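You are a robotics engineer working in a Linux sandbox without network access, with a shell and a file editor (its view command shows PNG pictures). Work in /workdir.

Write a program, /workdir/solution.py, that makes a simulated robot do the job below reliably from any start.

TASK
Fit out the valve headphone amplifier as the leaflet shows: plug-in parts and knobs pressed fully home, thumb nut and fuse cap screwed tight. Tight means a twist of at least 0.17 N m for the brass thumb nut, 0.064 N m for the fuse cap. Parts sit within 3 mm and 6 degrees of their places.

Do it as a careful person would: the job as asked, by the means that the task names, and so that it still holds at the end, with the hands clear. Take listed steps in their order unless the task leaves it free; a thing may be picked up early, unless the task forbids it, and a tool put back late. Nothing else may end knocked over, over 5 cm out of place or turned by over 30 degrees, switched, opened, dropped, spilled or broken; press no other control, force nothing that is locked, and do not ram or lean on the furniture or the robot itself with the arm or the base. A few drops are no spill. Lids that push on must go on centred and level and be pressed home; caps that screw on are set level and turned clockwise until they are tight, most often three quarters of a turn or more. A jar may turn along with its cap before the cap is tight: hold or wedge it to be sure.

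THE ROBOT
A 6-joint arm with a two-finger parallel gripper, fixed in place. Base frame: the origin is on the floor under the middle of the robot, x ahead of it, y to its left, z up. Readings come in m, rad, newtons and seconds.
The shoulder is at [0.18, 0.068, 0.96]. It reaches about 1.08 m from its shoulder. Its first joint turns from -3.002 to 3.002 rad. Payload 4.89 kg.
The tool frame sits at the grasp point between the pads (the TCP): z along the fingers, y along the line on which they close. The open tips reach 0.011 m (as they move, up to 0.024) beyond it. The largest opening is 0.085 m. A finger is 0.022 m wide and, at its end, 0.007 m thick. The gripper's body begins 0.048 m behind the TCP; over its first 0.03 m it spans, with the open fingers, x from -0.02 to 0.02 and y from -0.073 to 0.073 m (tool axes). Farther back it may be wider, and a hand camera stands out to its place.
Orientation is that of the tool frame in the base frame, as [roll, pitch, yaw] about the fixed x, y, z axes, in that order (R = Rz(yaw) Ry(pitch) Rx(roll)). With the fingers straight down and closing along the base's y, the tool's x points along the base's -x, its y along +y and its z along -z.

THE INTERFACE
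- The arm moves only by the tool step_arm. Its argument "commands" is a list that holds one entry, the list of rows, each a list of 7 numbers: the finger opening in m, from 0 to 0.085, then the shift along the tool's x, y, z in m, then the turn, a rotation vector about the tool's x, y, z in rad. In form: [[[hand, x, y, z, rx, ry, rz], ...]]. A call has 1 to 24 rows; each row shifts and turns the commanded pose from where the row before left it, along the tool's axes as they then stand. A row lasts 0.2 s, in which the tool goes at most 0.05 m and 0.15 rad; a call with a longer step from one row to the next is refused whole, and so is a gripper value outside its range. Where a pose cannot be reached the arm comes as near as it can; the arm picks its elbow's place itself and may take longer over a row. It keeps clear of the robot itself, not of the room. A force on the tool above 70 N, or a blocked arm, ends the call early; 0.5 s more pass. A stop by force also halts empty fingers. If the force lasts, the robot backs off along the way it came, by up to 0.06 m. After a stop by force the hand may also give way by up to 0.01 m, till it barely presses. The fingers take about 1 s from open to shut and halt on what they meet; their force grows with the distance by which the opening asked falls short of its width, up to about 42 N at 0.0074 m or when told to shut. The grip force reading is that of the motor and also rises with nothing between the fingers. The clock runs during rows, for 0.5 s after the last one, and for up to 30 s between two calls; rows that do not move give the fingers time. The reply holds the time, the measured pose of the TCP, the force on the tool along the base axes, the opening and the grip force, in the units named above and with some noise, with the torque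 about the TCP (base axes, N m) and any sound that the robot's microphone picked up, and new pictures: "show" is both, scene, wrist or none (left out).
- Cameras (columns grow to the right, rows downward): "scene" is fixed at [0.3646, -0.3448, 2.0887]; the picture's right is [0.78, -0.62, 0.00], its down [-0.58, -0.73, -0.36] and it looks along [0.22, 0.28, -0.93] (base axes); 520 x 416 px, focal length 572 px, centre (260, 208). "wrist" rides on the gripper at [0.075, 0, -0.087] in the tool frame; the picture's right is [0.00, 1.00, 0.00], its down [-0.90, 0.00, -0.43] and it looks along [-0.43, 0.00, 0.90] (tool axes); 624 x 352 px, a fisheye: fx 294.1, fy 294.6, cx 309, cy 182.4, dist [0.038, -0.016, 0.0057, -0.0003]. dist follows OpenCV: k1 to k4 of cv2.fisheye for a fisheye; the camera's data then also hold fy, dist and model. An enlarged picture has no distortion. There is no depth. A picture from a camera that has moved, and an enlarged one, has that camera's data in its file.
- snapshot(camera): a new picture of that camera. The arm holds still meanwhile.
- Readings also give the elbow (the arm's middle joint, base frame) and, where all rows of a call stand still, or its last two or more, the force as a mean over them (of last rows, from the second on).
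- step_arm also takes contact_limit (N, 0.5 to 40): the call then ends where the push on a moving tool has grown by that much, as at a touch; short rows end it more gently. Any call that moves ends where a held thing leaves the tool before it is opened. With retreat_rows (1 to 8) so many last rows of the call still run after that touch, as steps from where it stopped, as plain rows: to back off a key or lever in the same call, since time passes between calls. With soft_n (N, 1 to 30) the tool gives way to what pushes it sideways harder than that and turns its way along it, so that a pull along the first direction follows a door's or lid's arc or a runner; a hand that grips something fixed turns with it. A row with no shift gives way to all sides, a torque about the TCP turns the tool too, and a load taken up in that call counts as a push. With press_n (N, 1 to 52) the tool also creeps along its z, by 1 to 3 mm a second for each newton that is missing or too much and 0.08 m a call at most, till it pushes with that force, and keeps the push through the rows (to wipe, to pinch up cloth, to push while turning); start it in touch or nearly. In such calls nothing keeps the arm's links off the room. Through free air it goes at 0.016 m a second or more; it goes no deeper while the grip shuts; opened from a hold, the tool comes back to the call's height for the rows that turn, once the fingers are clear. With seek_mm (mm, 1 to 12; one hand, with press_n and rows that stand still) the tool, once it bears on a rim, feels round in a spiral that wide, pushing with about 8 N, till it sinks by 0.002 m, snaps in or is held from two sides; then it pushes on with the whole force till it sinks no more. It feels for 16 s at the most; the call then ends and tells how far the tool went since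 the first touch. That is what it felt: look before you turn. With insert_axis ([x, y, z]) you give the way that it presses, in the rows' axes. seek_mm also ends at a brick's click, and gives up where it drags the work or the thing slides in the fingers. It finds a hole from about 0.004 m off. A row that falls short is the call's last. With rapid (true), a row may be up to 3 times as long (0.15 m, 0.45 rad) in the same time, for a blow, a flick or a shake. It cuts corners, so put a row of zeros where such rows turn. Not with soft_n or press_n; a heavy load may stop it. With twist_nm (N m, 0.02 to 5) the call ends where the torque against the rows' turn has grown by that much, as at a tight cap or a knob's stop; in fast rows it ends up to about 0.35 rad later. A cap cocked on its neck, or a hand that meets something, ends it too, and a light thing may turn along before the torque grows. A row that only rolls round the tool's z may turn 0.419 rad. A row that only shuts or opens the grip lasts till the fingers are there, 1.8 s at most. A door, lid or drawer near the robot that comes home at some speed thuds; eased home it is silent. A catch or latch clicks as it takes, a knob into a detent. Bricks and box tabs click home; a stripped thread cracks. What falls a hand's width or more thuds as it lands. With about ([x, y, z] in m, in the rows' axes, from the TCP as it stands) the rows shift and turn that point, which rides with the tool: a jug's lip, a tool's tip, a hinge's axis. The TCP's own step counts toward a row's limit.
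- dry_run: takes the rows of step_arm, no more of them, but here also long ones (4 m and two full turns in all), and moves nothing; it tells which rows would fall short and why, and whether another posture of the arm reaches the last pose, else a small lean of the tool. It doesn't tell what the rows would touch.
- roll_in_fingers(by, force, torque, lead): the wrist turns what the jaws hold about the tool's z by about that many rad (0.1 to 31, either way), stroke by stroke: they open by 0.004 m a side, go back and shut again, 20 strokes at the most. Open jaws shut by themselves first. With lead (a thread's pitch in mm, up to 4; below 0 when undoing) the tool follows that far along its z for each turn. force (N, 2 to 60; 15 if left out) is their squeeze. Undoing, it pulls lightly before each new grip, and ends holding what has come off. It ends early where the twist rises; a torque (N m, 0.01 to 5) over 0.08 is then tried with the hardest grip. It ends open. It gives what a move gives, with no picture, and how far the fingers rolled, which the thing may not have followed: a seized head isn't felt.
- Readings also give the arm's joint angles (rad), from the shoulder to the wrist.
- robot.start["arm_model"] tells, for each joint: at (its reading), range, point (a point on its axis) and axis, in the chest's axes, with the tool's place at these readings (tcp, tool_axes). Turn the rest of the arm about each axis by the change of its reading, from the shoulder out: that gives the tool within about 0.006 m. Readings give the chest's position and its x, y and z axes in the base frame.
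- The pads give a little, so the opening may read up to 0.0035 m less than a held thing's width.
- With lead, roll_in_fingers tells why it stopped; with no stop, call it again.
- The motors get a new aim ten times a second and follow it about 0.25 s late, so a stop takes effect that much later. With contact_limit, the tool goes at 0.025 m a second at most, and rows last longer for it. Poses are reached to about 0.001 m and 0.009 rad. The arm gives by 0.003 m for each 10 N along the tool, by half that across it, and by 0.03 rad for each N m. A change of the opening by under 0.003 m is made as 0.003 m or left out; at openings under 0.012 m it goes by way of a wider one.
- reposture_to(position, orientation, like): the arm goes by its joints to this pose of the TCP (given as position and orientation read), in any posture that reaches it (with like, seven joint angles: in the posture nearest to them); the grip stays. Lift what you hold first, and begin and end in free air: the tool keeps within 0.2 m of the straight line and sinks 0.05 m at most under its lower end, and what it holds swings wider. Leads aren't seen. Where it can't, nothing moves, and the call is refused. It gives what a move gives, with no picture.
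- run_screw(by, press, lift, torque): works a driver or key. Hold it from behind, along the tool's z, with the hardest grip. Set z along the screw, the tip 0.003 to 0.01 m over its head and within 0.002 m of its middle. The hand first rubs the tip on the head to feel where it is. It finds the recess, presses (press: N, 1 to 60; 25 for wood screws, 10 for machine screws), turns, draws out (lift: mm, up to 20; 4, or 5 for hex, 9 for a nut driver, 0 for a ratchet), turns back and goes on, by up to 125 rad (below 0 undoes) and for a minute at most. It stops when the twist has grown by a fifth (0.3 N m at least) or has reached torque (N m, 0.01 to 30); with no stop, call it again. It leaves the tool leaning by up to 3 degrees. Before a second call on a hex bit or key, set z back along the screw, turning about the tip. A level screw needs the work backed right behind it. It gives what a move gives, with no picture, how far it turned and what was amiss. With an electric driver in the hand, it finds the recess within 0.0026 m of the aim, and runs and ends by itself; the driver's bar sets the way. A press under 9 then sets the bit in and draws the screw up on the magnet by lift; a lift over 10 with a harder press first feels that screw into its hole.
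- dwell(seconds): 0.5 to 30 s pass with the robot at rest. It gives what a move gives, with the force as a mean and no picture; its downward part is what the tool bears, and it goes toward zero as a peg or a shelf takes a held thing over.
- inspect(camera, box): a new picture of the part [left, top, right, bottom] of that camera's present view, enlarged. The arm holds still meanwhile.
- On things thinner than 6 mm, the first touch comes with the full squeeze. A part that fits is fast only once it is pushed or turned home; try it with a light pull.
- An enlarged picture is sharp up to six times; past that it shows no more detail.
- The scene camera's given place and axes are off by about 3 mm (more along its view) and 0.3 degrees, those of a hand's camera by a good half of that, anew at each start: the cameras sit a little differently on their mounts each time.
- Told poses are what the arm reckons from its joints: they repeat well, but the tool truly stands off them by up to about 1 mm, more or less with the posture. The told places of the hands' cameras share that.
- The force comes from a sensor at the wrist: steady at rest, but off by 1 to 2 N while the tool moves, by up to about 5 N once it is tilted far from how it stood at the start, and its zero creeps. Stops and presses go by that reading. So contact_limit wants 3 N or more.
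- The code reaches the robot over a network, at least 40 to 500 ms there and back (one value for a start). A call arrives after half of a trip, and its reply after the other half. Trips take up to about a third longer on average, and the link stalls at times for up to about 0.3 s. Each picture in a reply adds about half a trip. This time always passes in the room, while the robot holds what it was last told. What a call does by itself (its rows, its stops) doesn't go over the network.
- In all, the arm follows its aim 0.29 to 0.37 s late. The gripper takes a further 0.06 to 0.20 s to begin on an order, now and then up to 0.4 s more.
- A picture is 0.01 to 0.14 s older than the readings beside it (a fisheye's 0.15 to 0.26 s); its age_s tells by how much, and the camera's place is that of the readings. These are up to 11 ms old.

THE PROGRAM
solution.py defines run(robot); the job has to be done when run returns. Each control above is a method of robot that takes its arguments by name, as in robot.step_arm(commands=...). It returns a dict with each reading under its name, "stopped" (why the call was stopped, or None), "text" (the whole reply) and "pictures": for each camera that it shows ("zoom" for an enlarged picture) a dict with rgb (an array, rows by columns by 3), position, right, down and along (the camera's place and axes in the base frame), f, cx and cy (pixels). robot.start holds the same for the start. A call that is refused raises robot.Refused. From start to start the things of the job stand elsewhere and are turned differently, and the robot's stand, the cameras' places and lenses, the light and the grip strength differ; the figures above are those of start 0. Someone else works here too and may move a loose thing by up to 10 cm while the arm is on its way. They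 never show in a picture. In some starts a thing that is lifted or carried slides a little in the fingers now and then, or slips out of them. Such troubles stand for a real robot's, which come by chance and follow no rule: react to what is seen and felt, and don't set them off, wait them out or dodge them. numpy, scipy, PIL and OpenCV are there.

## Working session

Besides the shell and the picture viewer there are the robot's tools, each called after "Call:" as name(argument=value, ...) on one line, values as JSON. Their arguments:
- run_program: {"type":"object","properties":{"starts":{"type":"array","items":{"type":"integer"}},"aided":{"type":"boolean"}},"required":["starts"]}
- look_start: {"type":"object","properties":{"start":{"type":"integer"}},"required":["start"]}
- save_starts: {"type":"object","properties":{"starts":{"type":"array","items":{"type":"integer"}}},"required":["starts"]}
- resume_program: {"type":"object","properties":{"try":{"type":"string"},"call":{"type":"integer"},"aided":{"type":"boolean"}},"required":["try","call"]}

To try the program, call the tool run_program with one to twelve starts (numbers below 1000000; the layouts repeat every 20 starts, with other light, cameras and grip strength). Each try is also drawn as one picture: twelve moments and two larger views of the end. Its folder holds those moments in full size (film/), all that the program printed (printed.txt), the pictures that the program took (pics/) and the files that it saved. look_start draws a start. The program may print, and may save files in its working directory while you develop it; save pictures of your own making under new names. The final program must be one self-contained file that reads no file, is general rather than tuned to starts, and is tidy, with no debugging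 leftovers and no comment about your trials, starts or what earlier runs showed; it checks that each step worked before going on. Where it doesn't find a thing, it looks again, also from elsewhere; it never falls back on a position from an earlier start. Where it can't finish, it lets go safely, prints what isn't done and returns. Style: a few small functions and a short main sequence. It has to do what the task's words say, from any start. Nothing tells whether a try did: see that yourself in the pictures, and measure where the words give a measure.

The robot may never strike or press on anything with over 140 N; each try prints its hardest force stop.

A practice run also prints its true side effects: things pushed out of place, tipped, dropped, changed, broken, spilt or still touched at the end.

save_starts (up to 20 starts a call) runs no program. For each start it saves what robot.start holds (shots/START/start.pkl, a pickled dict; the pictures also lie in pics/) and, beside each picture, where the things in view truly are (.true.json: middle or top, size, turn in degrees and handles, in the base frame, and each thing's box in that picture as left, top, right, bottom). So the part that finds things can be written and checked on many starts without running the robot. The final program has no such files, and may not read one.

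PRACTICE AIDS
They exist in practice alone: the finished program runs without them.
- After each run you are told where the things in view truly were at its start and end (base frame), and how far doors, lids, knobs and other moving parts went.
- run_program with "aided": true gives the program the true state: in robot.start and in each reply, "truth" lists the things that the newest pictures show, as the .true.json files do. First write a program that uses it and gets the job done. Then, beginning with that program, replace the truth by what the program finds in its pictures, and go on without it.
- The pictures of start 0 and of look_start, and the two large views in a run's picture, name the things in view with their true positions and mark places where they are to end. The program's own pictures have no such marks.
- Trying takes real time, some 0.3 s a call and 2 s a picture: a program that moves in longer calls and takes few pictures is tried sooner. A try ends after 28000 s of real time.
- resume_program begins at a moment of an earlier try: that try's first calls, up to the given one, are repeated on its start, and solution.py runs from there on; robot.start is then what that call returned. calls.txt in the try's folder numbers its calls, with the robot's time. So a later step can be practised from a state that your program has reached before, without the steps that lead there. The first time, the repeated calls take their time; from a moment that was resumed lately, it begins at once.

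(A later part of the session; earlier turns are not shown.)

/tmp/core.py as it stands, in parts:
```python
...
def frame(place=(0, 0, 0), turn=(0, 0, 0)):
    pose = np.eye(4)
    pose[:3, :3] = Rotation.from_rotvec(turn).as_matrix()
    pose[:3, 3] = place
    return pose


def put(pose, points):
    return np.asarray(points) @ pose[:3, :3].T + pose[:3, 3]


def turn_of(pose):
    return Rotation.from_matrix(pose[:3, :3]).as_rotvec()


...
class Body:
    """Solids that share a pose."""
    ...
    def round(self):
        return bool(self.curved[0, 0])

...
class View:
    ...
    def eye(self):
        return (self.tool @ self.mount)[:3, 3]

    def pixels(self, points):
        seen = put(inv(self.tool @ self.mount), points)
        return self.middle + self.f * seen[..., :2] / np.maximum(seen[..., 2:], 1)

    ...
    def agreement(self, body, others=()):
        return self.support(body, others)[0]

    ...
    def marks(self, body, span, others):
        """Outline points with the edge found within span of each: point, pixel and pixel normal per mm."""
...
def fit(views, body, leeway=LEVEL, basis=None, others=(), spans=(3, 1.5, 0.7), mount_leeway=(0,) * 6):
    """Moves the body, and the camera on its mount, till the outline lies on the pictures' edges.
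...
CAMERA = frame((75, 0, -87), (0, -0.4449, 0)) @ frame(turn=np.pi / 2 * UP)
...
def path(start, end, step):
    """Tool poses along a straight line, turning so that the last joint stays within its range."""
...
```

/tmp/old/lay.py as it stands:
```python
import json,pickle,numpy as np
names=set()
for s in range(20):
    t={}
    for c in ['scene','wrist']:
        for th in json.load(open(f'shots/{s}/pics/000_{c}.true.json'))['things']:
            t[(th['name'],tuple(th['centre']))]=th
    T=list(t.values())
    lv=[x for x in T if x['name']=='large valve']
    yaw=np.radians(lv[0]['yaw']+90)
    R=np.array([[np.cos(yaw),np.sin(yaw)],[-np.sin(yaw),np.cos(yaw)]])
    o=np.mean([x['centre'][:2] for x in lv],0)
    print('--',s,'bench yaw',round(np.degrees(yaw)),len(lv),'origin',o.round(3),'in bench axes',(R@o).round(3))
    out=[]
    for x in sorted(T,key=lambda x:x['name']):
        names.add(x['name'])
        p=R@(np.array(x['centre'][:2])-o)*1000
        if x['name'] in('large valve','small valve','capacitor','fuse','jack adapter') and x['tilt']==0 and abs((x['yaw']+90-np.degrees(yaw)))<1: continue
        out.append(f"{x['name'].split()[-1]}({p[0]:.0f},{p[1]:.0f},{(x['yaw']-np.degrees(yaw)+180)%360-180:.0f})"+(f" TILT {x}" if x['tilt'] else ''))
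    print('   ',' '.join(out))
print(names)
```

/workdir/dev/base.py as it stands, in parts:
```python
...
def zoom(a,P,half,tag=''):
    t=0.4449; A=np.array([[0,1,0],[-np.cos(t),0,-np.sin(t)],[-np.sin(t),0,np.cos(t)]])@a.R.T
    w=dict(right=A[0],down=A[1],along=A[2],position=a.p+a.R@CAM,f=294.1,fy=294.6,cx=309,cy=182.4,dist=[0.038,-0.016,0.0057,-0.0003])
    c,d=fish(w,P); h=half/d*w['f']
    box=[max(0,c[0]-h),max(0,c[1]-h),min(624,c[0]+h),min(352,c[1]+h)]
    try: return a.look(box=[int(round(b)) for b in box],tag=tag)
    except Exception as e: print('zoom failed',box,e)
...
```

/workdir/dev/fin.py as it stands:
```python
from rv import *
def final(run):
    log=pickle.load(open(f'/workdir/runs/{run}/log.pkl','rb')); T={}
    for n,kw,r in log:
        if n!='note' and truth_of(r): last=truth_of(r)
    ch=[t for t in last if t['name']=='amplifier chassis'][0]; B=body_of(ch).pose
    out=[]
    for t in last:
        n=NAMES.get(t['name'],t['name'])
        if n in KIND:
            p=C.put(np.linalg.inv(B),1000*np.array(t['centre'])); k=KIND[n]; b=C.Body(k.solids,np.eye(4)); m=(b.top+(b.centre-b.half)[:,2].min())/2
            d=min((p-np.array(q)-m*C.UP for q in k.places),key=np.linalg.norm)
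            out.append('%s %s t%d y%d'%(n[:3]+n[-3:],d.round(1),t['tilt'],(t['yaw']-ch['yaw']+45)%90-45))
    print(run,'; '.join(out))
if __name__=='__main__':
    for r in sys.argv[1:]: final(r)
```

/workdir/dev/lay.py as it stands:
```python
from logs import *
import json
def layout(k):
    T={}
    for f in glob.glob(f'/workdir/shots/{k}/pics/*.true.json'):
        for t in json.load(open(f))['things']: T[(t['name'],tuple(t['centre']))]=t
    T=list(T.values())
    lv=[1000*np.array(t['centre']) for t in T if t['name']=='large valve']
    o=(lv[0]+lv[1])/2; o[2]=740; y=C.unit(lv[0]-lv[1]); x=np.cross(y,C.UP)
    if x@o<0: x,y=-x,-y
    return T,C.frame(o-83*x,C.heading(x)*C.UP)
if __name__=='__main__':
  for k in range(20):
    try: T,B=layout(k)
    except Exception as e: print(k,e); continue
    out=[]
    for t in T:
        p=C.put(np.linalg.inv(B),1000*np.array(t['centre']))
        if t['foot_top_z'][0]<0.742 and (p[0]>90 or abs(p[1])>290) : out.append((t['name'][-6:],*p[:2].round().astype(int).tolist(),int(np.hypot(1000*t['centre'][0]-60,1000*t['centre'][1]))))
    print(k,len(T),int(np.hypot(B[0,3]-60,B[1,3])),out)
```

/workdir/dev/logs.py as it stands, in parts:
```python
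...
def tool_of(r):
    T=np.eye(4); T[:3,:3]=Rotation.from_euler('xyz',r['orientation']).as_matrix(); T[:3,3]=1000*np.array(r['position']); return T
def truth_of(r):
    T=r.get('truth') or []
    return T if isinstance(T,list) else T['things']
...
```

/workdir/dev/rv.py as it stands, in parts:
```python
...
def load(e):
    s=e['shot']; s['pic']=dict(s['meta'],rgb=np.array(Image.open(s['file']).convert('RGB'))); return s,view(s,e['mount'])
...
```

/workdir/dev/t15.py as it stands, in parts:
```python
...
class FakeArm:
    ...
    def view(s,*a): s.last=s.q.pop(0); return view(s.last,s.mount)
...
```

```bash
cd /workdir; ls runs/002_start1 runs/002_start1/pics runs/003_start4 runs/003_start4/pics | head -90; cat runs/002_start1/solution.py | tail -40; cat mont.py
```

```text
runs/002_start1:
pics

runs/002_start1/pics:
000_scene.json
000_scene.png
000_wrist.json
000_wrist.png

runs/003_start4:
calls.txt
film
film.png
pics
printed.txt
solution.py

runs/003_start4/pics:
000_scene.json
000_scene.png
000_wrist.json
000_wrist.png
001_zoom.json
001_zoom.png
002_zoom.json
002_zoom.png
003_zoom.json
003_zoom.png
004_zoom.json
004_zoom.png
005_zoom.json
005_zoom.png
006_zoom.json
006_zoom.png
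007_zoom.json
007_zoom.png
008_zoom.json
008_zoom.png
009_zoom.json
009_zoom.png
010_zoom.json
010_zoom.png
011_zoom.json
011_zoom.png
012_zoom.json
012_zoom.png
013_zoom.json
013_zoom.png
014_zoom.json
014_zoom.png
015_zoom.json
015_zoom.png
import sys
from PIL import Image, ImageDraw
def mont(files,out,cols=3,scale=1.0,label=True):
    ims=[Image.open(f).convert('RGB') if isinstance(f,str) else Image.fromarray(f) for f in files]
    if scale!=1: ims=[i.resize((int(i.width*scale),int(i.height*scale)),Image.LANCZOS) for i in ims]
    w=max(i.width for i in ims);h=max(i.height for i in ims)
    rows=(len(ims)+cols-1)//cols
    M=Image.new('RGB',(w*cols,h*rows))
    d=ImageDraw.Draw(M)
    for k,i in enumerate(ims):
        M.paste(i,((k%cols)*w,(k//cols)*h))
        if label: d.text(((k%cols)*w+2,(k//cols)*h+2),files[k].split('/')[-1] if isinstance(files[k],str) else str(k),fill=(255,255,0))
    M.save(out)
if __name__=='__main__':
    mont(sys.argv[4:],sys.argv[1],int(sys.argv[2]),float(sys.argv[3]))cat: runs/002_start1/solution.py: No such file or directory
```

```bash
cd /workdir; python3 mont.py /tmp/m.png 4 0.5 runs/003_start4/pics/0*_zoom.png; python3 -c "
from PIL import Image; print(Image.open('/tmp/m.png').size)"
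```

```text
(1040, 832)
```

View /tmp/m.png

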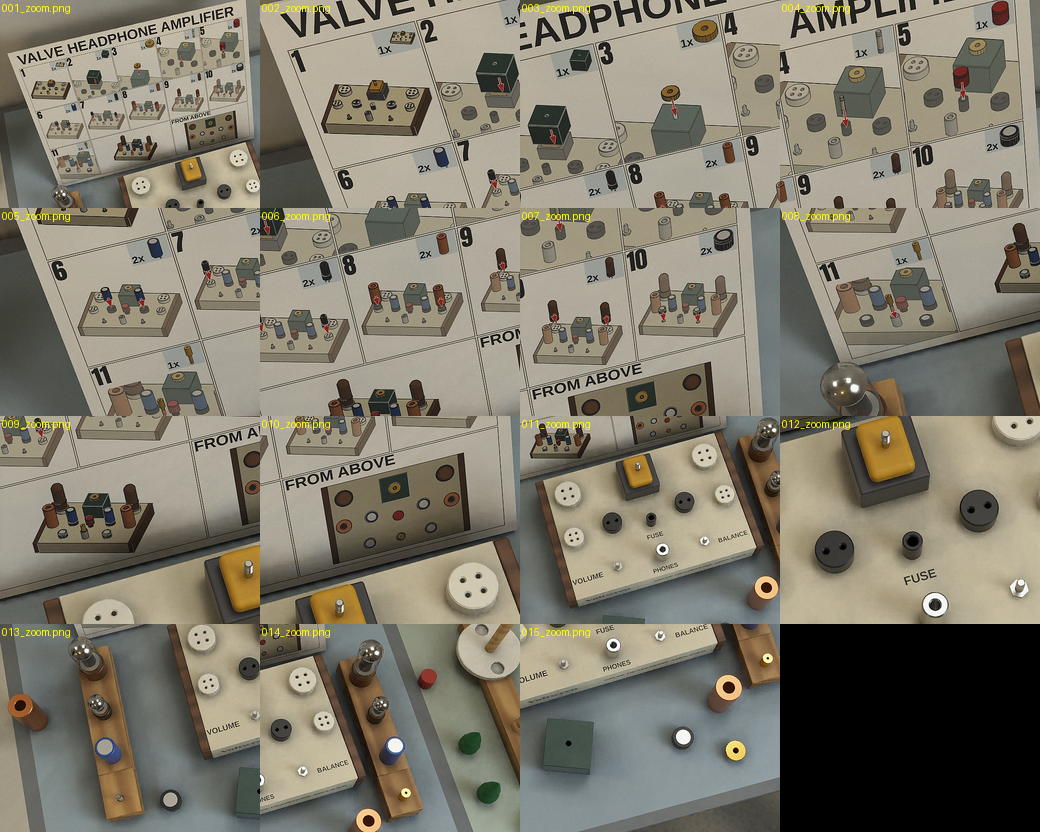

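```bash
cd /workdir/dev; python3 - <<'E'
import pickle,glob
for f in sorted(glob.glob('../runs/022_*/log.pkl'))[:4]:
    log=pickle.load(open(f,'rb'))
    for n,kw,r in log:
        if n=='roll_in_fingers': print(f[8:20],kw['torque'],'|',r['stopped'],'|',r['t'])
r=[r for n,kw,r in log if n=='roll_in_fingers'][-1]
print(r['text'][:900])
E
cat exp_twist.py | head -40; cat inj_twist.py; cat exp_state.txt | head; tail -3 ../runs/022_start170/calls.txt | cut -c1-200
```

```text
022_start170 0.22 | None | 272.4
022_start170 0.22 | None | 337.7
022_start170 0.22 | the twist at the wrist rose to the torque asked for | 373.1
022_start170 0.1 | the twist at the wrist rose to the torque asked for | 514.1
022_start171 0.22 | None | 210.3
022_start171 0.22 | None | 273.8
022_start171 0.22 | the twist at the wrist rose to the torque asked for | 308.3
022_start171 0.1 | the twist at the wrist rose to the torque asked for | 423.4
022_start172 0.22 | None | 186.2
022_start172 0.22 | None | 251.8
022_start172 0.22 | the twist at the wrist rose to the torque asked for | 287.8
022_start172 0.1 | the twist at the wrist rose to the torque asked for | 396.4
022_start173 0.22 | None | 203.3
022_start173 0.22 | None | 267.4
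022_start173 0.22 | the twist at the wrist rose to the torque asked for | 302.9
022_start173 0.1 | the twist at the wrist rose to the torque asked for | 418.2
t: 418.2
position: [0.576, 0.4974, 0.8377]
orientation: [3.13, -0.005, -2.33]
wrist_force: [-0.2, 0.5, 0.1]
mean force: [-0.13, 0.29, 0.03]
moment: [-0.05, -0.05, -0.02]
grip_width: 0.0339
grip_force: 0.2
joint angles: [0.576, 0.695, 0.0, 1.429, 2.115, 1.56, -0.236]
elbow: [0.284, 0.1537, 1.2861]
chest position: [0.0001, -0.0001, 0.96]
chest axes: [[1.0, 0.0, 0.0], [0.0, 1.0, 0.0], [0.0, 0.0, 1.0]]
fingers rolled: 12.427
strokes: 7
stopped: the twist at the wrist rose to the torque asked for
STATE = {'name': 'small valve', 'held': [[-0.25664292275389894, 0.9665016348808396, -0.0029999955000026097, -0.6969637459644673], [0.9665035321286072, 0.2566483700755629, 0.0015926457495542376, -0.010337259212519712], [0.0023092386760398846, -0.0024907649870452757, -0.9999942317366215, 53.84197613486742], [0.0, 0.0, 0.0, 1.0]], 'target': [[0.8023505523972518, 0.5968530732666338, 0.0, 445.69699408373685], [-0.5968530732666337, 0.8023505523972515, 0.0, -647.4407254715318], [0.0, 0.0, 0.9999999999999999, 805.0], [0.0, 0.0, 0.0, 1.0]]}
def run(robot):
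    global LOG
    LOG = _Logged(robot)
    arm = Arm(LOG); arm.hand = 0
    kind = [k for k in LEAFLET if k.name == STATE["name"]][0]
    held, target = np.array(STATE["held"]), np.array(STATE["target"])
    def say(tag):
        P = inv(target) @ arm.tool @ held
        print("   %s xyz %s yaw %.1f tilt %.1f F %s M %s %s %s" % (tag, P[:3, 3].round(1), np.degrees(heading(P[:3, 0])), np.degrees(np.arccos(min(1, P[2, 2]))), arm.reply["wrist_force"], arm.reply["moment"], arm.reply.get("heard", ""), (arm.reply["stopped"] or "")[:70]))
    def start(err):
        home = target @ spins([err])[0] @ inv(held)
        arm.move(raised(arm.aim, max(0, home[2, 3] + kind.entry + 6 - arm.place[2])), step=5)
        arm.move(raised(home, kind.entry + 4))
        arm.move(raised(home, -2), step=2.5, contact_limit=4)
    def sweep(degrees, **o):
        c = target[:3, 3]
        arm.send(list(frame(c) @ spins(degrees) @ frame(-c) @ arm.aim), insert_axis=(-arm.aim[2, :3]).tolist(), **o)
    for err, soft in ((5, 1), (-5, 3)):
        print("soft", err, soft); start(err)
        try:
            arm.press(12, 15, soft_n=soft); say("soft")
        except robot.Refused as r: print("refused", r)
    for err, rate, nm, f in ((6, -1, 0.08, 10), (-15, 1, 0.08, 10), (20, -2, 0.08, 10), (-6, 1, 0.15, 12), (5, 1, 0.08, 10)):
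        print("sweep", err, rate, nm); start(err); arm.press(f, 5); say("press")
        sweep(np.arange(25) * rate, press_n=f, twist_nm=nm); say("swept")
        arm.press(12, 5); say("press")
    for err in (7, -3):
        print("servo", err); start(err); arm.press(12, 5); say("press")
        for k in range(8):
            way = np.sign(arm.reply["moment"][2])
            sweep([0, way * 1.2] + [way * 1.2] * 3, press_n=12); say("step")
            if (inv(target) @ arm.tool @ held)[2, 3] < 6.5: break
    start(0); arm.press(12, 5); say("zero")
    _pickle.dump(LOG.log, open("log.pkl", "wb"))
_rng = np.random.default_rng()
_seat = seat
def seat(bench, held, target):
    if held.kind.keyed:
        a = _rng.uniform(-10, 10) if _rng.random() < 0.7 else _rng.uniform(-30, 30)
        LOG.note("inject", what="twist %.1f" % a)
        held = held.at(held.pose @ spins([a])[0])
    return _seat(bench, held, target)
_fit_all = fit_all
def fit_all(bench, kind):
    if kind.name not in ("thumb nut", "fuse", "fuse cap", "valve screen"): _fit_all(bench, kind)
{'name': 'small valve', 'held': [[-0.25664292275389894, 0.9665016348808396, -0.0029999955000026097, -0.6969637459644673], [0.9665035321286072, 0.2566483700755629, 0.0015926457495542376, -0.010337259212519712], [0.0023092386760398846, -0.0024907649870452757, -0.9999942317366215, 53.84197613486742], [0.0, 0.0, 0.0, 1.0]], 'target': [[0.8023505523972518, 0.5968530732666338, 0.0, 445.69699408373685], [-0.5968530732666337, 0.8023505523972515, 0.0, -647.4407254715318], [0.0, 0.0, 0.9999999999999999, 805.0], [0.0, 0.0, 0.0, 1.0]]}
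338 965.0 s step_arm
339 965.2 s inspect
340 967.1 s step_arm
```

```bash
cd /workdir/dev; cat > t38.py <<'E'
import pickle,glob,sys,numpy as np,collections
S=collections.defaultdict(list)
for f in sorted(sum([glob.glob(f'../runs/{p}_*/log.pkl') for p in sys.argv[1:]],[])):
    for n,tag,kw in pickle.load(open(f,'rb')):
        if n!='note': continue
        r=f.split('/')[2][-3:]
        if tag=='pick': S['pick',kw['name']].append((kw['score'],r))
        if tag=='hand': S['hand',kw['name']].append((kw['after'],r))
        if tag=='done': S['done',kw['name']].append((kw['after'],r)); S['dz',kw['name']].append((-abs(kw['dz']),r))
        if tag=='chassis': S['chassis',''].append((kw['score'],r))
        if tag=='found': S['found',kw['name']].append((kw['score'],r))
for k in sorted(S):
    v=sorted(S[k]); print(k,len(v),'med %.2f'%v[len(v)//2][0],' '.join('%.2f@%s'%x for x in v[:5]))
E
python3 t38.py 017 018 019 022
```

```text
('chassis', '') 342 med 0.86 0.76@139 0.76@176 0.77@175 0.77@176 0.77@135
('done', 'capacitor') 48 med 0.92 0.78@115 0.89@135 0.89@139 0.89@135 0.90@179
('done', 'fuse') 20 med 0.82 0.75@130 0.75@135 0.76@175 0.78@133 0.79@178
('done', 'fuse cap') 19 med 0.85 0.83@133 0.84@138 0.84@171 0.84@135 0.84@172
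('done', 'jack adapter') 23 med 0.94 0.89@173 0.89@176 0.90@115 0.91@132 0.92@171
('done', 'knob') 46 med 0.89 0.84@113 0.86@175 0.86@132 0.86@176 0.87@135
('done', 'large valve') 46 med 0.81 0.78@113 0.79@139 0.79@175 0.79@175 0.80@132
('done', 'small valve') 48 med 0.86 0.82@119 0.82@131 0.82@132 0.84@113 0.84@173
('done', 'thumb nut') 20 med 0.82 0.78@172 0.79@171 0.79@139 0.79@131 0.80@179
('done', 'transformer cover') 25 med 0.92 0.82@170 0.86@115 0.88@135 0.89@111 0.89@133
('done', 'valve screen') 37 med 0.90 0.84@175 0.85@135 0.85@135 0.86@130 0.86@175
('dz', 'capacitor') 48 med -0.56 -6.75@115 -1.55@175 -1.35@171 -1.35@138 -1.20@135
('dz', 'fuse') 20 med -0.82 -1.85@131 -1.56@179 -1.54@173 -1.28@176 -1.14@133
('dz', 'fuse cap') 19 med -0.35 -1.06@170 -0.77@131 -0.76@176 -0.50@130 -0.48@138
('dz', 'jack adapter') 23 med -0.79 -1.40@176 -1.31@117 -1.28@173 -0.99@177 -0.88@115
('dz', 'knob') 46 med -0.45 -1.86@132 -1.05@175 -1.00@113 -0.97@173 -0.79@170
('dz', 'large valve') 46 med -0.99 -1.87@131 -1.82@136 -1.73@138 -1.71@177 -1.61@176
('dz', 'small valve') 48 med -0.70 -2.08@136 -1.86@137 -1.71@138 -1.62@136 -1.46@115
('dz', 'thumb nut') 20 med -0.37 -0.63@178 -0.58@137 -0.56@138 -0.55@171 -0.55@130
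('dz', 'transformer cover') 25 med -0.24 -1.26@115 -0.87@170 -0.64@173 -0.56@119 -0.52@135
('dz', 'valve screen') 37 med -0.41 -1.68@130 -1.44@179 -1.39@174 -1.38@131 -1.25@172
('found', 'capacitor') 76 med 0.84 0.00@135 0.00@135 0.04@111 0.04@171 0.04@131
('found', 'fuse') 29 med 0.69 0.65@139 0.67@133 0.67@117 0.67@135 0.68@138
('found', 'fuse cap') 37 med 0.85 0.82@138 0.82@135 0.82@170 0.83@111 0.83@175
('found', 'jack adapter') 46 med 0.84 0.73@132 0.76@134 0.79@132 0.79@133 0.80@133
('found', 'knob') 92 med 0.85 0.00@176 0.00@176 0.80@172 0.80@113 0.80@179
('found', 'large valve') 90 med 0.73 0.51@138 0.61@178 0.62@135 0.63@115 0.63@134
('found', 'small valve') 76 med 0.81 0.76@135 0.77@111 0.77@134 0.77@134 0.78@134
('found', 'thumb nut') 29 med 0.77 0.00@132 0.00@132 0.00@132 0.32@132 0.50@177
('found', 'transformer cover') 26 med 0.76 0.00@170 0.56@138 0.65@113 0.66@139 0.68@133
('found', 'valve screen') 83 med 0.84 0.56@138 0.59@178 0.60@115 0.61@176 0.63@179
('hand', 'capacitor') 51 med 0.86 0.76@115 0.77@115 0.79@131 0.81@115 0.82@113
('hand', 'fuse') 21 med 0.83 0.61@175 0.75@170 0.76@137 0.76@178 0.77@177
('hand', 'fuse cap') 19 med 0.81 0.73@132 0.76@135 0.78@172 0.78@170 0.78@139
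('hand', 'jack adapter') 23 med 0.83 0.77@113 0.81@117 0.82@173 0.82@130 0.82@132
('hand', 'knob') 46 med 0.85 0.79@179 0.79@119 0.82@175 0.82@113 0.82@137
('hand', 'large valve') 49 med 0.74 0.68@138 0.68@172 0.70@132 0.71@179 0.71@176
('hand', 'small valve') 49 med 0.83 0.79@135 0.80@113 0.80@135 0.80@176 0.80@115
('hand', 'thumb nut') 20 med 0.84 0.81@136 0.82@130 0.82@139 0.82@179 0.82@137
('hand', 'transformer cover') 25 med 0.90 0.85@173 0.86@115 0.86@135 0.87@170 0.87@117
('hand', 'valve screen') 39 med 0.91 0.83@175 0.84@135 0.85@175 0.86@176 0.88@170
('pick', 'capacitor') 49 med 0.91 0.19@135 0.77@173 0.86@113 0.88@175 0.89@139
('pick', 'fuse') 20 med 0.87 0.80@171 0.82@139 0.82@133 0.83@177 0.83@173
('pick', 'fuse cap') 19 med 0.87 0.83@171 0.83@176 0.85@137 0.86@173 0.87@170
('pick', 'jack adapter') 23 med 0.93 0.88@113 0.90@171 0.90@173 0.91@138 0.92@111
('pick', 'knob') 47 med 0.90 0.04@176 0.84@113 0.86@135 0.86@173 0.87@119
('pick', 'large valve') 46 med 0.76 0.66@113 0.69@135 0.70@175 0.71@135 0.72@115
('pick', 'small valve') 48 med 0.87 0.84@135 0.84@171 0.85@139 0.85@130 0.85@115
('pick', 'thumb nut') 20 med 0.86 0.81@139 0.83@138 0.83@179 0.85@137 0.85@170
('pick', 'transformer cover') 26 med 0.93 0.09@170 0.78@170 0.90@133 0.90@173 0.90@137
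('pick', 'valve screen') 37 med 0.90 0.85@175 0.85@135 0.85@139 0.86@135 0.86@179
```

```bash
cd /workdir/dev; ls -d ../runs/*115; python3 fin.py $(cd ../runs; ls -d *start115); python3 sm.py $(cd ../runs; ls -d *start115 | tail -1) | cut -c1-220 | head -40; cat sm.py | head -50
```

```text
../runs/016_start115
../runs/018_start115
016_start115 valeen [  42.9 -136.8  -49.9] t0 y-13; valeen [ -77.9 -185.6  -49.9] t0 y40; traver [ 0.7  0.  -0.2] t0 y0; fususe [ 0.5 -0.   0. ] t0 y0; larlve [-152.8   11.9  -31.2] t0 y-2; smalve [-156.2    8.2  -25.8] t22 y-1; captor [-0.   0.2 -0.3] t0 y0; knonob [-115.6   48.2  -54.1] t0 y8; larlve [ 76.9  -3.1 -31.2] t0 y-2; smalve [0.7 0.7 0.2] t0 y0; captor [-0.1 -0.2 -0.3] t0 y0; knonob [  48.2 -135.   -54.1] t0 y11; thunut [0.7 0.  0. ] t0 y23; fuscap [ 0.5 -0.   0.2] t0 y-38; jacter [170.8 -59.  -48.2] t0 y-2
018_start115 valeen [  42.9 -136.8  -49.9] t0 y-13; valeen [ -77.9 -185.6  -49.9] t0 y40; traver [ 0.8  1.  -0.2] t0 y0; fususe [-258.9  -94.   -29. ] t0 y-2; larlve [-0.  -0.5 -0.2] t0 y0; smalve [0.7 0.7 0.2] t0 y0; captor [1.  0.2 0.7] t3 y0; knonob [-0.1 -0.2 -0.1] t0 y9; larlve [ 0.9  0.5 -0.2] t0 y0; smalve [-0.2  0.2  0.2] t0 y0; captor [-0.1  0.8 -0.3] t0 y0; knonob [-0.2  0.1 -0.1] t0 y-32; thunut [-131.9 -189.5 -103. ] t0 y8; fuscap [ -14.1 -132.6  -63.8] t0 y39; jacter [-0.2 -0.  -0.2] t1 y0
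018_start115

     exam capacitor 0.60 tilt90 T(1,-0,-1/90)
 25 traver p 0 see 0.94 d2 T(1,-1,-0/0) hand 0.87>0.86 y-0.0 z-0.6 T(-0,-0,1/0) ch 0.88 0.2,-0.2,0.1 g0.5 seat 0.6,0.5,0.5  done 0.77>0.86 dz1.3
 42 captor p 0 see 0.90 d0 T(0,-0,-0/0) <<twist -2.3>> hand 0.83>0.86 y0.0 z-0.6 T(0,-0,-0/0) ch 0.86 0.1,0.1,0.0 g10.7 g7.0 seat 0.1,0.2,0.8 snap done 0.92>0.92 dz0.3
 61 captor p52 see 0.91 d1 T(1,-0,-1/90) <<twist 6.3>> hand 0.75>0.76 y0.0 z0.1 T(1,1,-1/4) ch 0.85 -0.2,-0.1,-0.1 g13.1 g13.1 +13.1/5 +13.1/5 +13.2/0 +13.2/0 +13.0/5 +13.0/3 +12.9/3 +12.9/0 +12.9/0 +12.9/-1 +13.0/-3 +13
168 smalve p 0 see 0.87 d1 T(-0,-0,-1/0) <<twist 6.6>> hand 0.79>0.80 y0.0 z-0.6 T(-0,-1,-0/0) ch 0.88 0.2,-0.1,-0.1 g10.6 g10.6 +10.6/6 +10.4/3 +10.4/10 +6.6/12 seat -0.0,0.4,0.1 snap done 0.82>0.85 dz0.6
190 smalve p 0 see 0.85 d0 T(-0,-0,-1/0) <<twist 1.5>> hand 0.81>0.82 y0.0 z-0.3 T(-0,0,0/0) ch 0.86 -0.0,0.2,0.0 g10.4 g8.2 +8.2/5 +5.3/4 seat 0.3,-0.4,0.2 snap done 0.82>0.86 dz1.5
210 larlve p 0 see 0.72 d0 T(-0,-0,-0/0) <<twist 5.0>> hand 0.74>0.78 y-0.0 z1.1 T(0,-1,-3/0) ch 0.88 -0.1,-0.1,0.1 g13.1 g13.0 +13.0/15 +12.7/11 +12.8/17 +7.9/14 seat 0.6,0.1,1.2 snap done 0.79>0.82 dz0.9
232 larlve p 0 see 0.72 d0 T(0,-0,-0/0) <<twist -23.2>> hand 0.73>0.75 y-0.0 z-1.9 T(-0,-1,0/1) ch 0.87 0.0,-0.2,-0.0 g14.6 g14.6 +14.6/-1 +14.6/-3 +14.6/-3 +14.6/-2 +14.3/-2 +14.3/-4 +14.3/-5 +14.3/-4 +14.3/-5 +14.3/-5 
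308 knonob p 0 see 0.88 d0 T(-0,-0,-0/0) hand 0.82>0.85 y-0.0 z0.1 T(-0,-1,-1/0) ch 0.82 0.1,-0.4,0.1 g1.1 g0.9 seat 0.5,0.6,1.0  thumb 0.1,-0.2,-0.2 snap done 0.90>0.88 dz0.4
332 knonob p 7 see 0.94 d1 T(1,-0,-0/0) hand 0.85>0.82 y-0.0 z-0.3 T(-1,-1,-0/0) ch 0.80 0.1,0.3,-0.0 g1.1 g0.8 seat 0.5,0.1,1.1  thumb 0.6,0.0,-0.5 snap done 0.89>0.89 dz-0.1
356 jacter p 0 see 0.92 d1 T(-0,-1,-0/0) hand 0.84>0.85 y0.0 z0.2 T(0,-1,-1/0) ch 0.82 -0.2,0.3,-0.2 g17.2 g11.0 seat 1.5,-0.2,-6.1 snap done 0.84>0.90 dz0.9
from rv import *
def truth_near(e,name,p):
    T=[t for t in e['shot']['truth'] if NAMES.get(t['name'],t['name'])==name]
    return min(T,key=lambda t:np.linalg.norm(1000*np.array(t['centre'])-p)) if T else None
def mid(kind,pose):
    b=C.Body(kind.solids,pose); return C.put(pose,[0,0,(b.top+(b.centre-b.half)[:,2].min())/2])
def err(e,kind,pose):
    m=mid(kind,pose); t=truth_near(e,kind.name,m)
    return 'none' if t is None else '%s/%d'%(','.join('%.0f'%x for x in 1000*np.array(t['centre'])-m+0.01),t['tilt'])
def summary(run,a=0,b=9999):
    print(run); L=''
    for e in events(run):
        g=e['tag']
        if not a<=e['call']<=b: continue
        if g=='plan': print(L); kind=KIND[e['name']]; L='%3d %-6s p%2.0f'%(e['call'],e['name'][:3]+e['name'][-3:],np.degrees(np.arccos(min(1,-e['grasp'][2,2]))))
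        if g=='pick': L+=' see %.2f d%.0f'%(e['score'],np.linalg.norm(e['was'][:3,3]-e['seen'][:3,3]))
        if g=='fitted': L+=' T(%s)'%err(e,kind,e['pose'])
        if g=='hand' and ' hand ' in L.split('\n')[-1]: L+=' | %.2f z%.1f'%(e['after'],(e['seen']-e['held'])[2,3])
        elif g=='hand':
            d=e['seen']@np.linalg.inv(e['held']); L+=' hand %.2f>%.2f y%.1f z%.1f T(%s)'%(e['score'],e['after'],*(e['seen']-e['held'])[[1,2],3],err(e,kind,e['shot']['tool']@e['held']))
        if g=='chassis' and ' ch ' not in L.split('\n')[-1]:
            d=e['seen']@np.linalg.inv(e['was']); L+=' ch %.2f %.1f,%.1f,%.1f'%(e['score'],*(C.put(d,e['point'])-e['point'])[:2],np.degrees(C.turn_of(d)[2]))
        if g=='touch': L+=' g%.1f'%e['gap']
        if g=='seat' and e['off'][2]>7: pass
        elif g in('seat','thumb'): L+=' '+g+' %.1f,%.1f,%.1f '%tuple(e['off'])+e['heard']
        if g=='done': L+=' done %.2f>%.2f dz%.1f'%(e['score'],e['after'],e['dz'])
        if g=='examined':
            L+='\n     exam %s %.2f tilt%.0f T(%s)'%(e['name'],e['score'],np.degrees(np.arccos(np.clip(e['pose'][2,2],-1,1))),err(e,KIND[e['name']],e['pose']))
        if g=='twiddle': L+=' %s%.1f/%d'%('+' if e['step']>0 else '-',e['gap'],100*e['twist'])
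        if g=='inject': L+=' <<'+e['what']+'>>'
        if g=='trouble': L+=' !!'+e['what']
    print(L)
if __name__=='__main__':
    for r in sys.argv[1:]: r,*k=r.split(':'); summary(r,*map(int,k))
```

```bash
cd /workdir/dev; python3 sm.py 018_start115 | sed -n 6p | cut -c1-2500 | tail -c 700; echo; for s in 019_start131 019_start135 022_start171 022_start173 022_start175 022_start177; do python3 sm.py $s | grep -E 'captor p(3|4|5|6|7|9)' | cut -c1-420; done; python3 fin.py $(cd ../runs; ls -d 01[789]_*) | tr ';' '\n' | grep -E 'captor|start' | grep -vE '(-0.3\] t0|valeen)'
```

```text
-1/4) ch 0.85 -0.2,-0.1,-0.1 g13.1 g13.1 +13.1/5 +13.1/5 +13.2/0 +13.2/0 +13.0/5 +13.0/3 +12.9/3 +12.9/0 +12.9/0 +12.9/-1 +13.0/-3 +13.1/-1 +13.1/0 +12.9/3 +12.9/3 +13.0/-2 +13.0/1 +13.1/-3 +13.1/-5 -13.1/-3 -13.1/-3 -13.0/-3 -13.0/0 -13.0/1 -13.0/-1 -12.9/-2 -13.0/-2 -13.1/-2 -13.0/-2 -13.1/4 -13.1/5 +13.1/4 | 0.77 z-0.1 g13.1 g13.0 -13.0/1 -12.8/3 -12.8/5 +12.9/-3 +12.8/-2 +13.0/0 +13.0/-3 +13.1/-1 +13.1/-2 +12.8/0 +12.8/-3 +12.9/1 +12.9/0 +13.0/0 +13.0/-2 +12.8/0 +12.7/0 +12.7/-1 +12.9/-1 +13.0/-2 +13.0/0 +13.0/-1 +12.9/-2 +12.9/-1 +12.9/0 +12.9/0 +13.0/-3 +13.0/0 +13.0/-6 -13.0/-2 -13.0/-3 -13.0/-4 | 0.81 z0.2 g12.5 g105.1 seat 2.2,-3.9,2.7  thumb -0.0,1.1,0.4 snap done 0.61>0.78 dz-6.7

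112 captor p60 see 0.93 d0 T(-0,0,-1/90) hand 0.88>0.79 y0.0 z2.3 T(0,1,-0/0) ch 0.86 -0.9,-0.4,-0.1 g4.9 g0.8 seat 1.1,1.3,-4.5 snap done 0.87>0.90 dz-1.1
112 captor p52 see 0.94 d1 T(-1,-1,-1/90) hand 0.77>0.90 y0.0 z1.1 T(0,1,-2/1) ch 0.83 -0.1,-0.3,-0.1 g7.1 g5.1 seat 0.1,0.1,0.0 snap done 0.95>0.95 dz1.4
112 captor p60 see 0.77 d0 T(0,1,-1/90) hand 0.62>0.87 y-0.2 z0.7 T(-0,1,-1/2) ch 0.88 0.9,-1.0,-0.2 g9.5 g9.4 +9.4/-13 -9.2/-12 -5.7/-4 seat 0.1,-0.4,-2.3 snap done 0.93>0.94 dz0.3
141 captor p52 see 0.88 d1 T(1,-1,-1/90) hand 0.80>0.90 y0.4 z-0.4 T(-0,0,-0/1) ch 0.80 -0.1,-0.8,0.1 g11.0 g10.6 +10.6/-11 -9.1/-13 -6.7/-6 seat -0.5,0.3,0.4 snap done 0.95>0.96 dz1.6
113 captor p52 see 0.93 d0 T(-0,-2,-1/90) hand 0.87>0.90 y-0.2 z-0.2 T(0,-1,-1/1) ch 0.87 -0.2,0.2,-0.0 g11.1 g10.8 +10.8/14 +10.6/13 +7.0/7 seat 0.2,-1.1,0.4 snap done 0.97>0.97 dz0.1
 captor [1.  0.2 0.7] t3 y0
 captor [ 0.6  0.3 -0.3] t1 y0
 captor [-171.3  -47.2  -31.3] t0 y3
 captor [154.  -24.7 -31.3] t0 y3
 captor [-193.9  -49.4  -36.3] t90 y-1
```

```bash
cd /workdir/dev; python3 - <<'E'
import pickle,glob,numpy as np,sys
sys.path.insert(0,'/tmp'); import core as C
from scipy.spatial.transform import Rotation as R
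np.set_printoptions(precision=4,suppress=True,linewidth=200)
rows=[]
for f in sorted(glob.glob('../runs/0[12][0-9]_*/log.pkl')):
    log=pickle.load(open(f,'rb')); s=log[0][2]
    if 'wrist' not in s['pictures']: continue
    p=s['pictures']['wrist']; T=C.frame(1000*np.array(s['position']),R.from_euler('xyz',s['orientation']).as_rotvec())
    M=np.eye(4); M[:3,:3]=np.c_[p['right'],p['down'],p['along']]; M[:3,3]=1000*np.array(p['position'])
    d=np.linalg.inv(C.CAMERA)@np.linalg.inv(T)@M
    fm=[kw['mount'] for n,t,kw in log if n=='note' and t=='furniture']
    e=np.linalg.inv(C.CAMERA)@fm[0] if fm else np.eye(4)
    rows.append(np.r_[d[:3,3],C.turn_of(d),p['f'],p['cx'],p['cy'],e[:3,3],C.turn_of(e),s['chest position'] if 'chest position' in s else [0,0,0]])
rows=np.array(rows); print(len(rows)); print(rows.min(0)); print(rows.max(0)); print(rows.std(0)); print(list(s.keys())); print(p.keys())
E
```

```text
82
[ -1.6208  -1.5348  -0.9249  -0.0021  -0.002   -0.0038 294.1    309.     182.4     -2.2774  -1.2834  -8.2187  -0.0036  -0.0044  -0.005   -0.0003  -0.0002   0.9597]
[  1.58     1.2171   0.6388   0.0031   0.0024   0.0025 294.1    309.     182.4      1.4507   2.6681   3.0334   0.0085   0.0064   0.0034   0.0002   0.0003   0.9603]
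[0.9359 0.7844 0.3851 0.0011 0.001  0.0012 0.     0.     0.     0.657  0.8272 1.466  0.0019 0.0018 0.0015 0.0001 0.0001 0.0001]
['stopped', 'text', 't', 'position', 'orientation', 'wrist_force', 'moment', 'grip_width', 'grip_force', 'joint angles', 'elbow', 'chest position', 'chest axes', 'truth', 'pictures', 'arm_model']
dict_keys(['position', 'right', 'down', 'along', 'f', 'cx', 'cy', 'fy', 'dist', 'model', 'age_s'])
```

```bash
cd /workdir/dev; python3 - <<'E'
import pickle,glob,numpy as np,sys
sys.path.insert(0,'/tmp'); import core as C
from scipy.spatial.transform import Rotation as R
np.set_printoptions(precision=3,suppress=True,linewidth=200)
rows=[];names=[]
for f in sorted(glob.glob('../runs/0[12][0-9]_*/log.pkl')):
    log=pickle.load(open(f,'rb')); s=log[0][2]
    if 'wrist' not in s['pictures']: continue
    p=s['pictures']['wrist']; T=C.frame(1000*np.array(s['position']),R.from_euler('xyz',s['orientation']).as_rotvec())
    M=np.eye(4); M[:3,:3]=np.c_[p['right'],p['down'],p['along']]; M[:3,3]=1000*np.array(p['position'])
    d=np.linalg.inv(C.CAMERA)@np.linalg.inv(T)@M
    fm=[kw['mount'] for n,t,kw in log if n=='note' and t=='furniture']
    if not fm: continue
    e=np.linalg.inv(C.CAMERA)@fm[0]
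    rows.append(np.r_[d[:3,3],1000*C.turn_of(d),e[:3,3],1000*C.turn_of(e)]); names.append(f[8:20])
rows=np.array(rows)
print([round(np.corrcoef(rows[:,k],rows[:,6+k])[0,1],2) for k in range(6)]); print(rows[:,6:].mean(0))
for k in np.argsort(rows[:,8])[:4]: print(names[k],rows[k])
E
```

```text
[np.float64(-0.12), np.float64(-0.19), np.float64(0.11), np.float64(0.16), np.float64(-0.02), np.float64(-0.25)]
[-0.105  0.682 -0.798  0.955  0.287 -0.185]
021_start149 [-1.184  0.049  0.134 -0.276 -0.298 -1.864 -0.354  1.956 -8.219 -0.555  3.755 -1.645]
019_start137 [-0.996  0.492 -0.043 -1.605 -1.329  0.238 -1.43  -0.101 -3.911  0.874  1.832  0.854]
021_start152 [ 0.607 -0.86  -0.52  -0.904 -1.101 -0.403  0.449  1.803 -3.911 -2.599  0.122 -0.124]
021_start148 [-0.791  0.627  0.078 -0.277  2.343  2.01   1.087 -0.003 -3.891  3.446 -0.591 -1.47 ]
```

```bash
cd /workdir/dev; python3 sm.py 021_start149 019_start137 021_start152 | cut -c1-260 | head -40; cat rv.py; cat t29.py
```

```text
021_start149

 19 traver p 0 see 0.91 d2 T(-0,-1,-0/0) <<drop at [-11. 122. 169.]>> !!dropped
     exam transformer cover 0.31 tilt91 T(12,-4,-15/72)
     exam transformer cover 0.33 tilt95 T(-1,-4,14/72)
     exam transformer cover 0.25 tilt92 T(-86,110,21/72)
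     exam transformer cover 0.39 tilt173 T(-39,-41,24/72)
     exam transformer cover 0.17 tilt92 T(-227,-71,15/72) !!it is not to be seen
     exam transformer cover 0.35 tilt176 T(5,5,-33/72)
     exam transformer cover 0.30 tilt93 T(-6,-3,19/72)
     exam transformer cover 0.38 tilt172 T(-37,-38,25/72)
     exam transformer cover 0.29 tilt3 T(7,-16,-19/72)
     exam transformer cover 0.24 tilt2 T(-85,111,21/72) !!it is not to be seen
     exam transformer cover 0.35 tilt83 T(-24,0,21/72)
     exam transformer cover 0.29 tilt90 T(15,2,-14/72)
     exam transformer cover 0.30 tilt169 T(-19,-32,20/72)
     exam transformer cover 0.17 tilt88 T(1,-31,-17/72)
     exam transformer cover 0.23 tilt91 T(-86,110,15/72) !!it is not to be seen
     exam transformer cover 0.34 tilt85 T(-24,0,21/72)
     exam transformer cover 0.33 tilt93 T(12,-3,-17/72)
     exam transformer cover 0.31 tilt171 T(-43,-43,23/72)
     exam transformer cover 0.23 tilt93 T(-86,109,22/72)
     exam transformer cover 0.10 tilt91 T(-225,-72,17/72) !!it is not to be seen
     exam transformer cover 0.29 tilt91 T(1,10,-32/72)
     exam transformer cover 0.35 tilt84 T(-24,1,20/72)
     exam transformer cover 0.33 tilt82 T(-30,-28,18/72)
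     exam transformer cover 0.19 tilt92 T(-143,-261,15/72)
     exam transformer cover 0.23 tilt2 T(-85,111,21/72) !!it is not to be seen
     exam transformer cover 0.33 tilt85 T(-21,4,16/72)
     exam transformer cover 0.31 tilt94 T(14,2,-14/72)
     exam transformer cover 0.22 tilt84 T(13,-39,-13/72)
     exam transformer cover 0.25 tilt86 T(-39,69,20/72)
     exam transformer cover 0.19 tilt88 T(-335,366,19/72) !!it is not to be seen
     exam transformer cover 0.34 tilt83 T(11,-5,-14/72)
     exam transformer cover 0.33 tilt94 T(0,-4,15/72)
     exam transformer cover 0.23 tilt92 T(-86,110,16/72)
     exam transformer cover 0.22 tilt3 T(-226,-69,18/72)
     exam transformer cover 0.22 tilt87 T(-230,-59,-32/72) !!it is not to be seen
     exam transformer cover 0.35 tilt83 T(-24,0,21/72)
     exam transformer cover 0.32 tilt176 T(0,8,-31/72)
from logs import *
def events(run):
    """notes with the newest picture before them"""
    d=f'/workdir/runs/{run}'; log=pickle.load(open(d+'/log.pkl','rb')); files=sorted(glob.glob(d+'/pics/*zoom.png'),key=lambda f:int(f.split('/')[-1].split('_')[0])); k=-1; call=-1; shot=None; out=[]; mount=C.CAMERA
    for name,kw,r in log:
        if name=='note':
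            mount=r.get('mount',mount); out.append(dict(r,tag=kw,shot=shot,call=call,t=last['t'],mount=mount,last=last)); continue
        call+=1
        if 'position' in r: last=r
        if 'zoom' in r['pictures']:
            k+=1; shot=dict(meta=r['pictures']['zoom'],file=files[k],tool=tool_of(last),opening=1000*last['grip_width'],truth=truth_of(r))
    return out
def load(e):
    s=e['shot']; s['pic']=dict(s['meta'],rgb=np.array(Image.open(s['file']).convert('RGB'))); return s,view(s,e['mount'])
def calls(run,a=0,b=9999):
    log=[x for x in pickle.load(open(f'/workdir/runs/{run}/log.pkl','rb'))]; c=-1
    for name,kw,r in log:
        if name=='note':
            if a<=c<=b: print('    note',kw,{k:(round(float(v),2) if isinstance(v,float) else v) for k,v in r.items() if not (isinstance(v,np.ndarray) and v.ndim==2)})
            continue
        c+=1
        if a<=c<=b:
            o={k:v for k,v in kw.items() if k not in('commands','camera','insert_axis')}
            if 'position' in r: print(c,name[:4],len(kw['commands'][0]) if 'commands' in kw else '',o,'t',r['t'],1000*np.array(r['position']),'F',r['wrist_force'],'w %.1f'%(1000*r['grip_width']),r.get('heard',''),(r['stopped'] or '')[:150])
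            else: print(c,name)
if __name__=='__main__': calls(sys.argv[1],*map(int,sys.argv[2:]))
from t15 import *
from sm import mid
import time
C.Bench.hunt=lambda s,k,v: None
def one(run):
    cv2.setNumThreads(1); C.LOG.n=[]
    k=int(run.split('start')[1])%20; T,B=layout(k)
    a=FakeArm(run); S=list(a.q); t=time.time(); b=C.Bench(a)
    truth={(x['name'],tuple(x['centre'])):x for s in S[:9] for x in s['truth']}.values(); bad=[]
    for p in b.loose:
        d=min([np.linalg.norm(1000*np.array(x['centre'])-mid(p.kind,p.pose)) for x in truth if NAMES.get(x['name'],x['name'])==p.kind.name] or [999])
        if d>4: bad.append('%s off %.0f'%(p.kind.name,d))
    low=['%s %.2f'%(n[1]['name'],n[1]['score']) for n in C.LOG.n if n[0]=='found' and n[1]['score']<0.62]
    D=np.linalg.inv(B)@b.surroundings[0].pose
    return k,run,'sheet %4.0f %4.0f'%tuple(D[:2,3]),'%.0fs'%(time.time()-t),low,bad
if __name__=='__main__':
    from multiprocessing import Pool
    runs=[r.split('/')[2] for g in sys.argv[1:] for r in sorted(glob.glob('../runs/%s*/log.pkl'%g))]
    with Pool(2) as p:
        for r in sorted(p.imap(one,runs)): print(*r)
```

```bash
cd /workdir/dev; cat t15.py | head -40; cat > t39.py <<'E'
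from rv import *
np.set_printoptions(precision=2,suppress=True,linewidth=200)
def shots(run):
    d=f'/workdir/runs/{run}'; log=pickle.load(open(d+'/log.pkl','rb')); files=sorted(glob.glob(d+'/pics/*zoom.png'),key=lambda f:int(f.split('/')[-1].split('_')[0])); k=-1; out=[]
    for name,kw,r in log:
        if name=='note':
            if kw=='furniture': return out,r
            continue
        if 'position' in r: last=r
        if 'zoom' in r['pictures']:
            k+=1; s=dict(meta=r['pictures']['zoom'],file=files[k],tool=tool_of(last),opening=1000*last['grip_width'],truth=truth_of(r)); s['pic']=dict(s['meta'],rgb=np.array(Image.open(s['file']).convert('RGB'))); out.append(s)
if __name__=='__main__':
  for run in sys.argv[1:]:
    S,n=shots(run); S=S[-8:]
    ch=C.Body(C.CHASSIS,n['chassis']); rk=C.Body(C.RACKS,n['racks'])
    for tag,m,lee in (('logged',n['mount'],(0,)*6),('nominal',C.CAMERA,(0,)*6),('recal',C.CAMERA,(2,2,3,.004,.004,.004))):
        V=[view(s,m) for s in S]; b=C.fit(V,ch,mount_leeway=lee); e=np.linalg.inv(C.CAMERA)@V[0].mount
        print(run,tag,e[:3,3],1000*C.turn_of(e),b.place-ch.place,np.array([v.agreement(b) for v in V]))
E
python3 t39.py 021_start149 019_start137 022_start170
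```

```text
from logs import *
from lay import layout
class L:
    def note(s,tag,**kw): s.n.append((tag,kw))
C.LOG=L(); C.LOG.n=[]
class FakeArm:
    def __init__(s,run):
        s.q=shots(run); s.mount=C.CAMERA
        s.robot=type('r',(),{'start':pickle.load(open(f'/workdir/runs/{run}/log.pkl','rb'))[0][2]})
    def view(s,*a): s.last=s.q.pop(0); return view(s.last,s.mount)
def rack_err(run,racks):
    T,B=layout(int(run.split('start')[1])%20); out=[]
    for r,y in zip(racks,(215,-215)):
        D=np.linalg.inv(B@C.frame((0,y,0)))@r.pose; out+=[*D[:2,3],np.degrees(C.turn_of(D)[2])]
    return np.array(out)
def one(run):
    cv2.setNumThreads(1)
    a=FakeArm(run); S=list(a.q); b=C.Bench.__new__(C.Bench); b.arm=a; b.fitted=[]; b.loose=[]
    ov,b.chassis,*b.racks=C.find_furniture(a); e0=rack_err(run,b.racks); r0=list(b.racks)
    b.pose=np.eye(4); views=b.look_round(0); e1=rack_err(run,b.racks)
    return run,e0,e1,cv2.resize(draw(S[0],ov,b.racks,im=draw(S[0],ov,r0),col=(255,0,0))[80:400],None,fx=1,fy=1)
if __name__=='__main__':
    from multiprocessing import Pool
    runs=[r.split('/')[2] for r in sorted(glob.glob('../runs/01[345]*/log.pkl'))]; ims=[]
    with Pool(2) as p:
        for run,e0,e1,im in p.imap(one,runs):
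            print(run,e0.round(1),e1.round(1))
            if run in('015_start79','013_start46'): ims.append(im)
    mont(ims,'/tmp/m.png',2)
021_start149 logged [-0.35  1.96 -8.22] [-0.56  3.75 -1.64] [0. 0. 0.] [0.83 0.9  0.9  0.9  0.87 0.86 0.91 0.88]
021_start149 nominal [ 0. -0.  0.] [ 0.  0. -0.] [0.94 0.18 0.  ] [0.66 0.66 0.72 0.55 0.51 0.55 0.62 0.64]
021_start149 recal [-0.34  1.98 -8.21] [-0.49  3.7  -1.66] [ 0. -0.  0.] [0.83 0.9  0.9  0.9  0.87 0.86 0.91 0.87]
019_start137 logged [-1.43 -0.1  -3.91] [0.87 1.83 0.85] [-0. -0.  0.] [0.83 0.89 0.87 0.91 0.86 0.88 0.88 0.88]
019_start137 nominal [ 0. -0.  0.] [ 0.  0. -0.] [ 1.02 -0.71  0.  ] [0.66 0.74 0.83 0.87 0.8  0.84 0.77 0.7 ]
019_start137 recal [-1.45 -0.11 -3.92] [0.86 1.89 0.9 ] [ 0. -0.  0.] [0.83 0.88 0.87 0.91 0.86 0.87 0.88 0.88]
022_start170 logged [-0.16 -0.83  0.03] [-2.76  0.16  2.3 ] [-0. -0.  0.] [0.85 0.9  0.9  0.85 0.75 0.85 0.88 0.89]
022_start170 nominal [ 0. -0.  0.] [ 0.  0. -0.] [0.   0.03 0.  ] [0.83 0.9  0.9  0.82 0.76 0.85 0.88 0.89]
022_start170 recal [-0.16 -0.8   0.02] [-2.67  0.17  2.27] [-0. -0.  0.] [0.85 0.9  0.9  0.85 0.75 0.85 0.88 0.89]
```

```bash
cd /workdir/dev; cat > t40.py <<'E'
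from t39 import *
def one(run):
    cv2.setNumThreads(1)
    S,n=shots(run); S=S[-8:]; ch=C.Body(C.CHASSIS,n['chassis']); out=[]
    V=[view(s,n['mount']) for s in S]; f0=[v.f for v in V]; marks=[v.marks(ch,0.8,[]) for v in V]
    def mis(x,usef,usez):
        m=n['mount']@C.frame(x[3:6],x[6:9]/1000) if usez else C.CAMERA@C.frame([x[3],x[4],0],x[6:9]/1000)
        P=C.frame(ch.place)@C.frame((x[0],x[1],0),(0,0,x[2]/1000))@C.frame(-ch.place); g=[]
        for v,f,(p,px,nn) in zip(V,f0,marks):
            v.mount=m; v.f=f*(1+usef*x[9]/100); g.append(((v.pixels(C.put(P,p))-px)*nn).sum(1))
        return np.r_[np.concatenate(g),1e-3*x]
    for usef,usez in ((0,1),(1,0),(1,1)):
        r=C.least_squares(mis,np.zeros(10),args=(usef,usez),loss='cauchy',f_scale=0.25); mis(r.x,usef,usez); e=np.linalg.inv(C.CAMERA)@V[0].mount
        out.append('z%5.1f f%5.2f c%5.1f'%(e[2,3],r.x[9],r.cost))
    return run,out
if __name__=='__main__':
    from multiprocessing import Pool
    runs=[r.split('/')[2] for g in sys.argv[1:] for r in sorted(glob.glob('../runs/%s*/log.pkl'%g))]
    with Pool(2) as p:
        for r,o in p.imap(one,runs): print(r,' | '.join(o))
E
python3 t40.py 021 022 019_start137
```

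```text
021_start145 z -0.2 f 0.00 c176.5 | z  0.0 f-0.08 c176.5 | z -0.1 f-0.02 c176.4
021_start146 z  0.6 f 0.00 c243.5 | z  0.0 f 0.26 c238.1 | z -1.0 f 0.61 c234.5
021_start148 z -3.9 f 0.00 c227.1 | z -0.0 f-1.33 c266.5 | z -4.1 f 0.09 c226.9
021_start149 z -8.2 f 0.00 c222.3 | z -0.0 f-2.72 c318.7 | z -8.2 f-0.00 c222.3
021_start150 z -0.8 f 0.00 c224.6 | z -0.0 f-0.25 c232.7 | z -2.5 f 0.65 c215.0
021_start152 z -3.9 f 0.00 c238.3 | z  0.0 f-1.31 c284.4 | z -5.1 f 0.46 c234.6
021_start154 z  1.6 f 0.00 c212.8 | z  0.0 f 0.59 c224.5 | z  1.7 f-0.05 c212.7
021_start156 z -1.2 f 0.00 c240.5 | z -0.0 f-0.40 c242.9 | z -0.9 f-0.08 c240.4
022_start170 z  0.0 f 0.00 c232.0 | z  0.0 f 0.04 c231.6 | z -1.3 f 0.55 c227.7
022_start171 z -1.9 f 0.00 c215.2 | z  0.0 f-0.63 c233.4 | z -2.6 f 0.24 c213.9
022_start172 z -2.2 f 0.00 c231.0 | z  0.0 f-0.76 c249.7 | z -2.3 f 0.04 c230.9
022_start173 z -0.4 f 0.00 c228.3 | z  0.0 f-0.15 c229.6 | z -1.0 f 0.26 c227.3
022_start174 z  1.0 f 0.00 c224.8 | z  0.0 f 0.39 c230.3 | z  1.4 f-0.16 c224.2
022_start175 z  0.6 f 0.00 c221.4 | z  0.0 f 0.22 c222.9 | z  0.8 f-0.11 c221.3
022_start176 z -0.4 f 0.00 c210.2 | z -0.0 f-0.13 c211.4 | z -0.6 f 0.09 c209.9
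022_start177 z  0.4 f 0.00 c246.6 | z  0.0 f 0.17 c243.7 | z -0.5 f 0.37 c242.3
022_start178 z  0.5 f 0.00 c215.7 | z  0.0 f 0.21 c213.5 | z -0.2 f 0.28 c213.3
022_start179 z -1.4 f 0.00 c236.7 | z  0.0 f-0.52 c241.9 | z -1.3 f-0.03 c236.6
019_start137 z -3.9 f 0.00 c214.0 | z  0.0 f-1.30 c261.9 | z -3.9 f 0.01 c214.0
```

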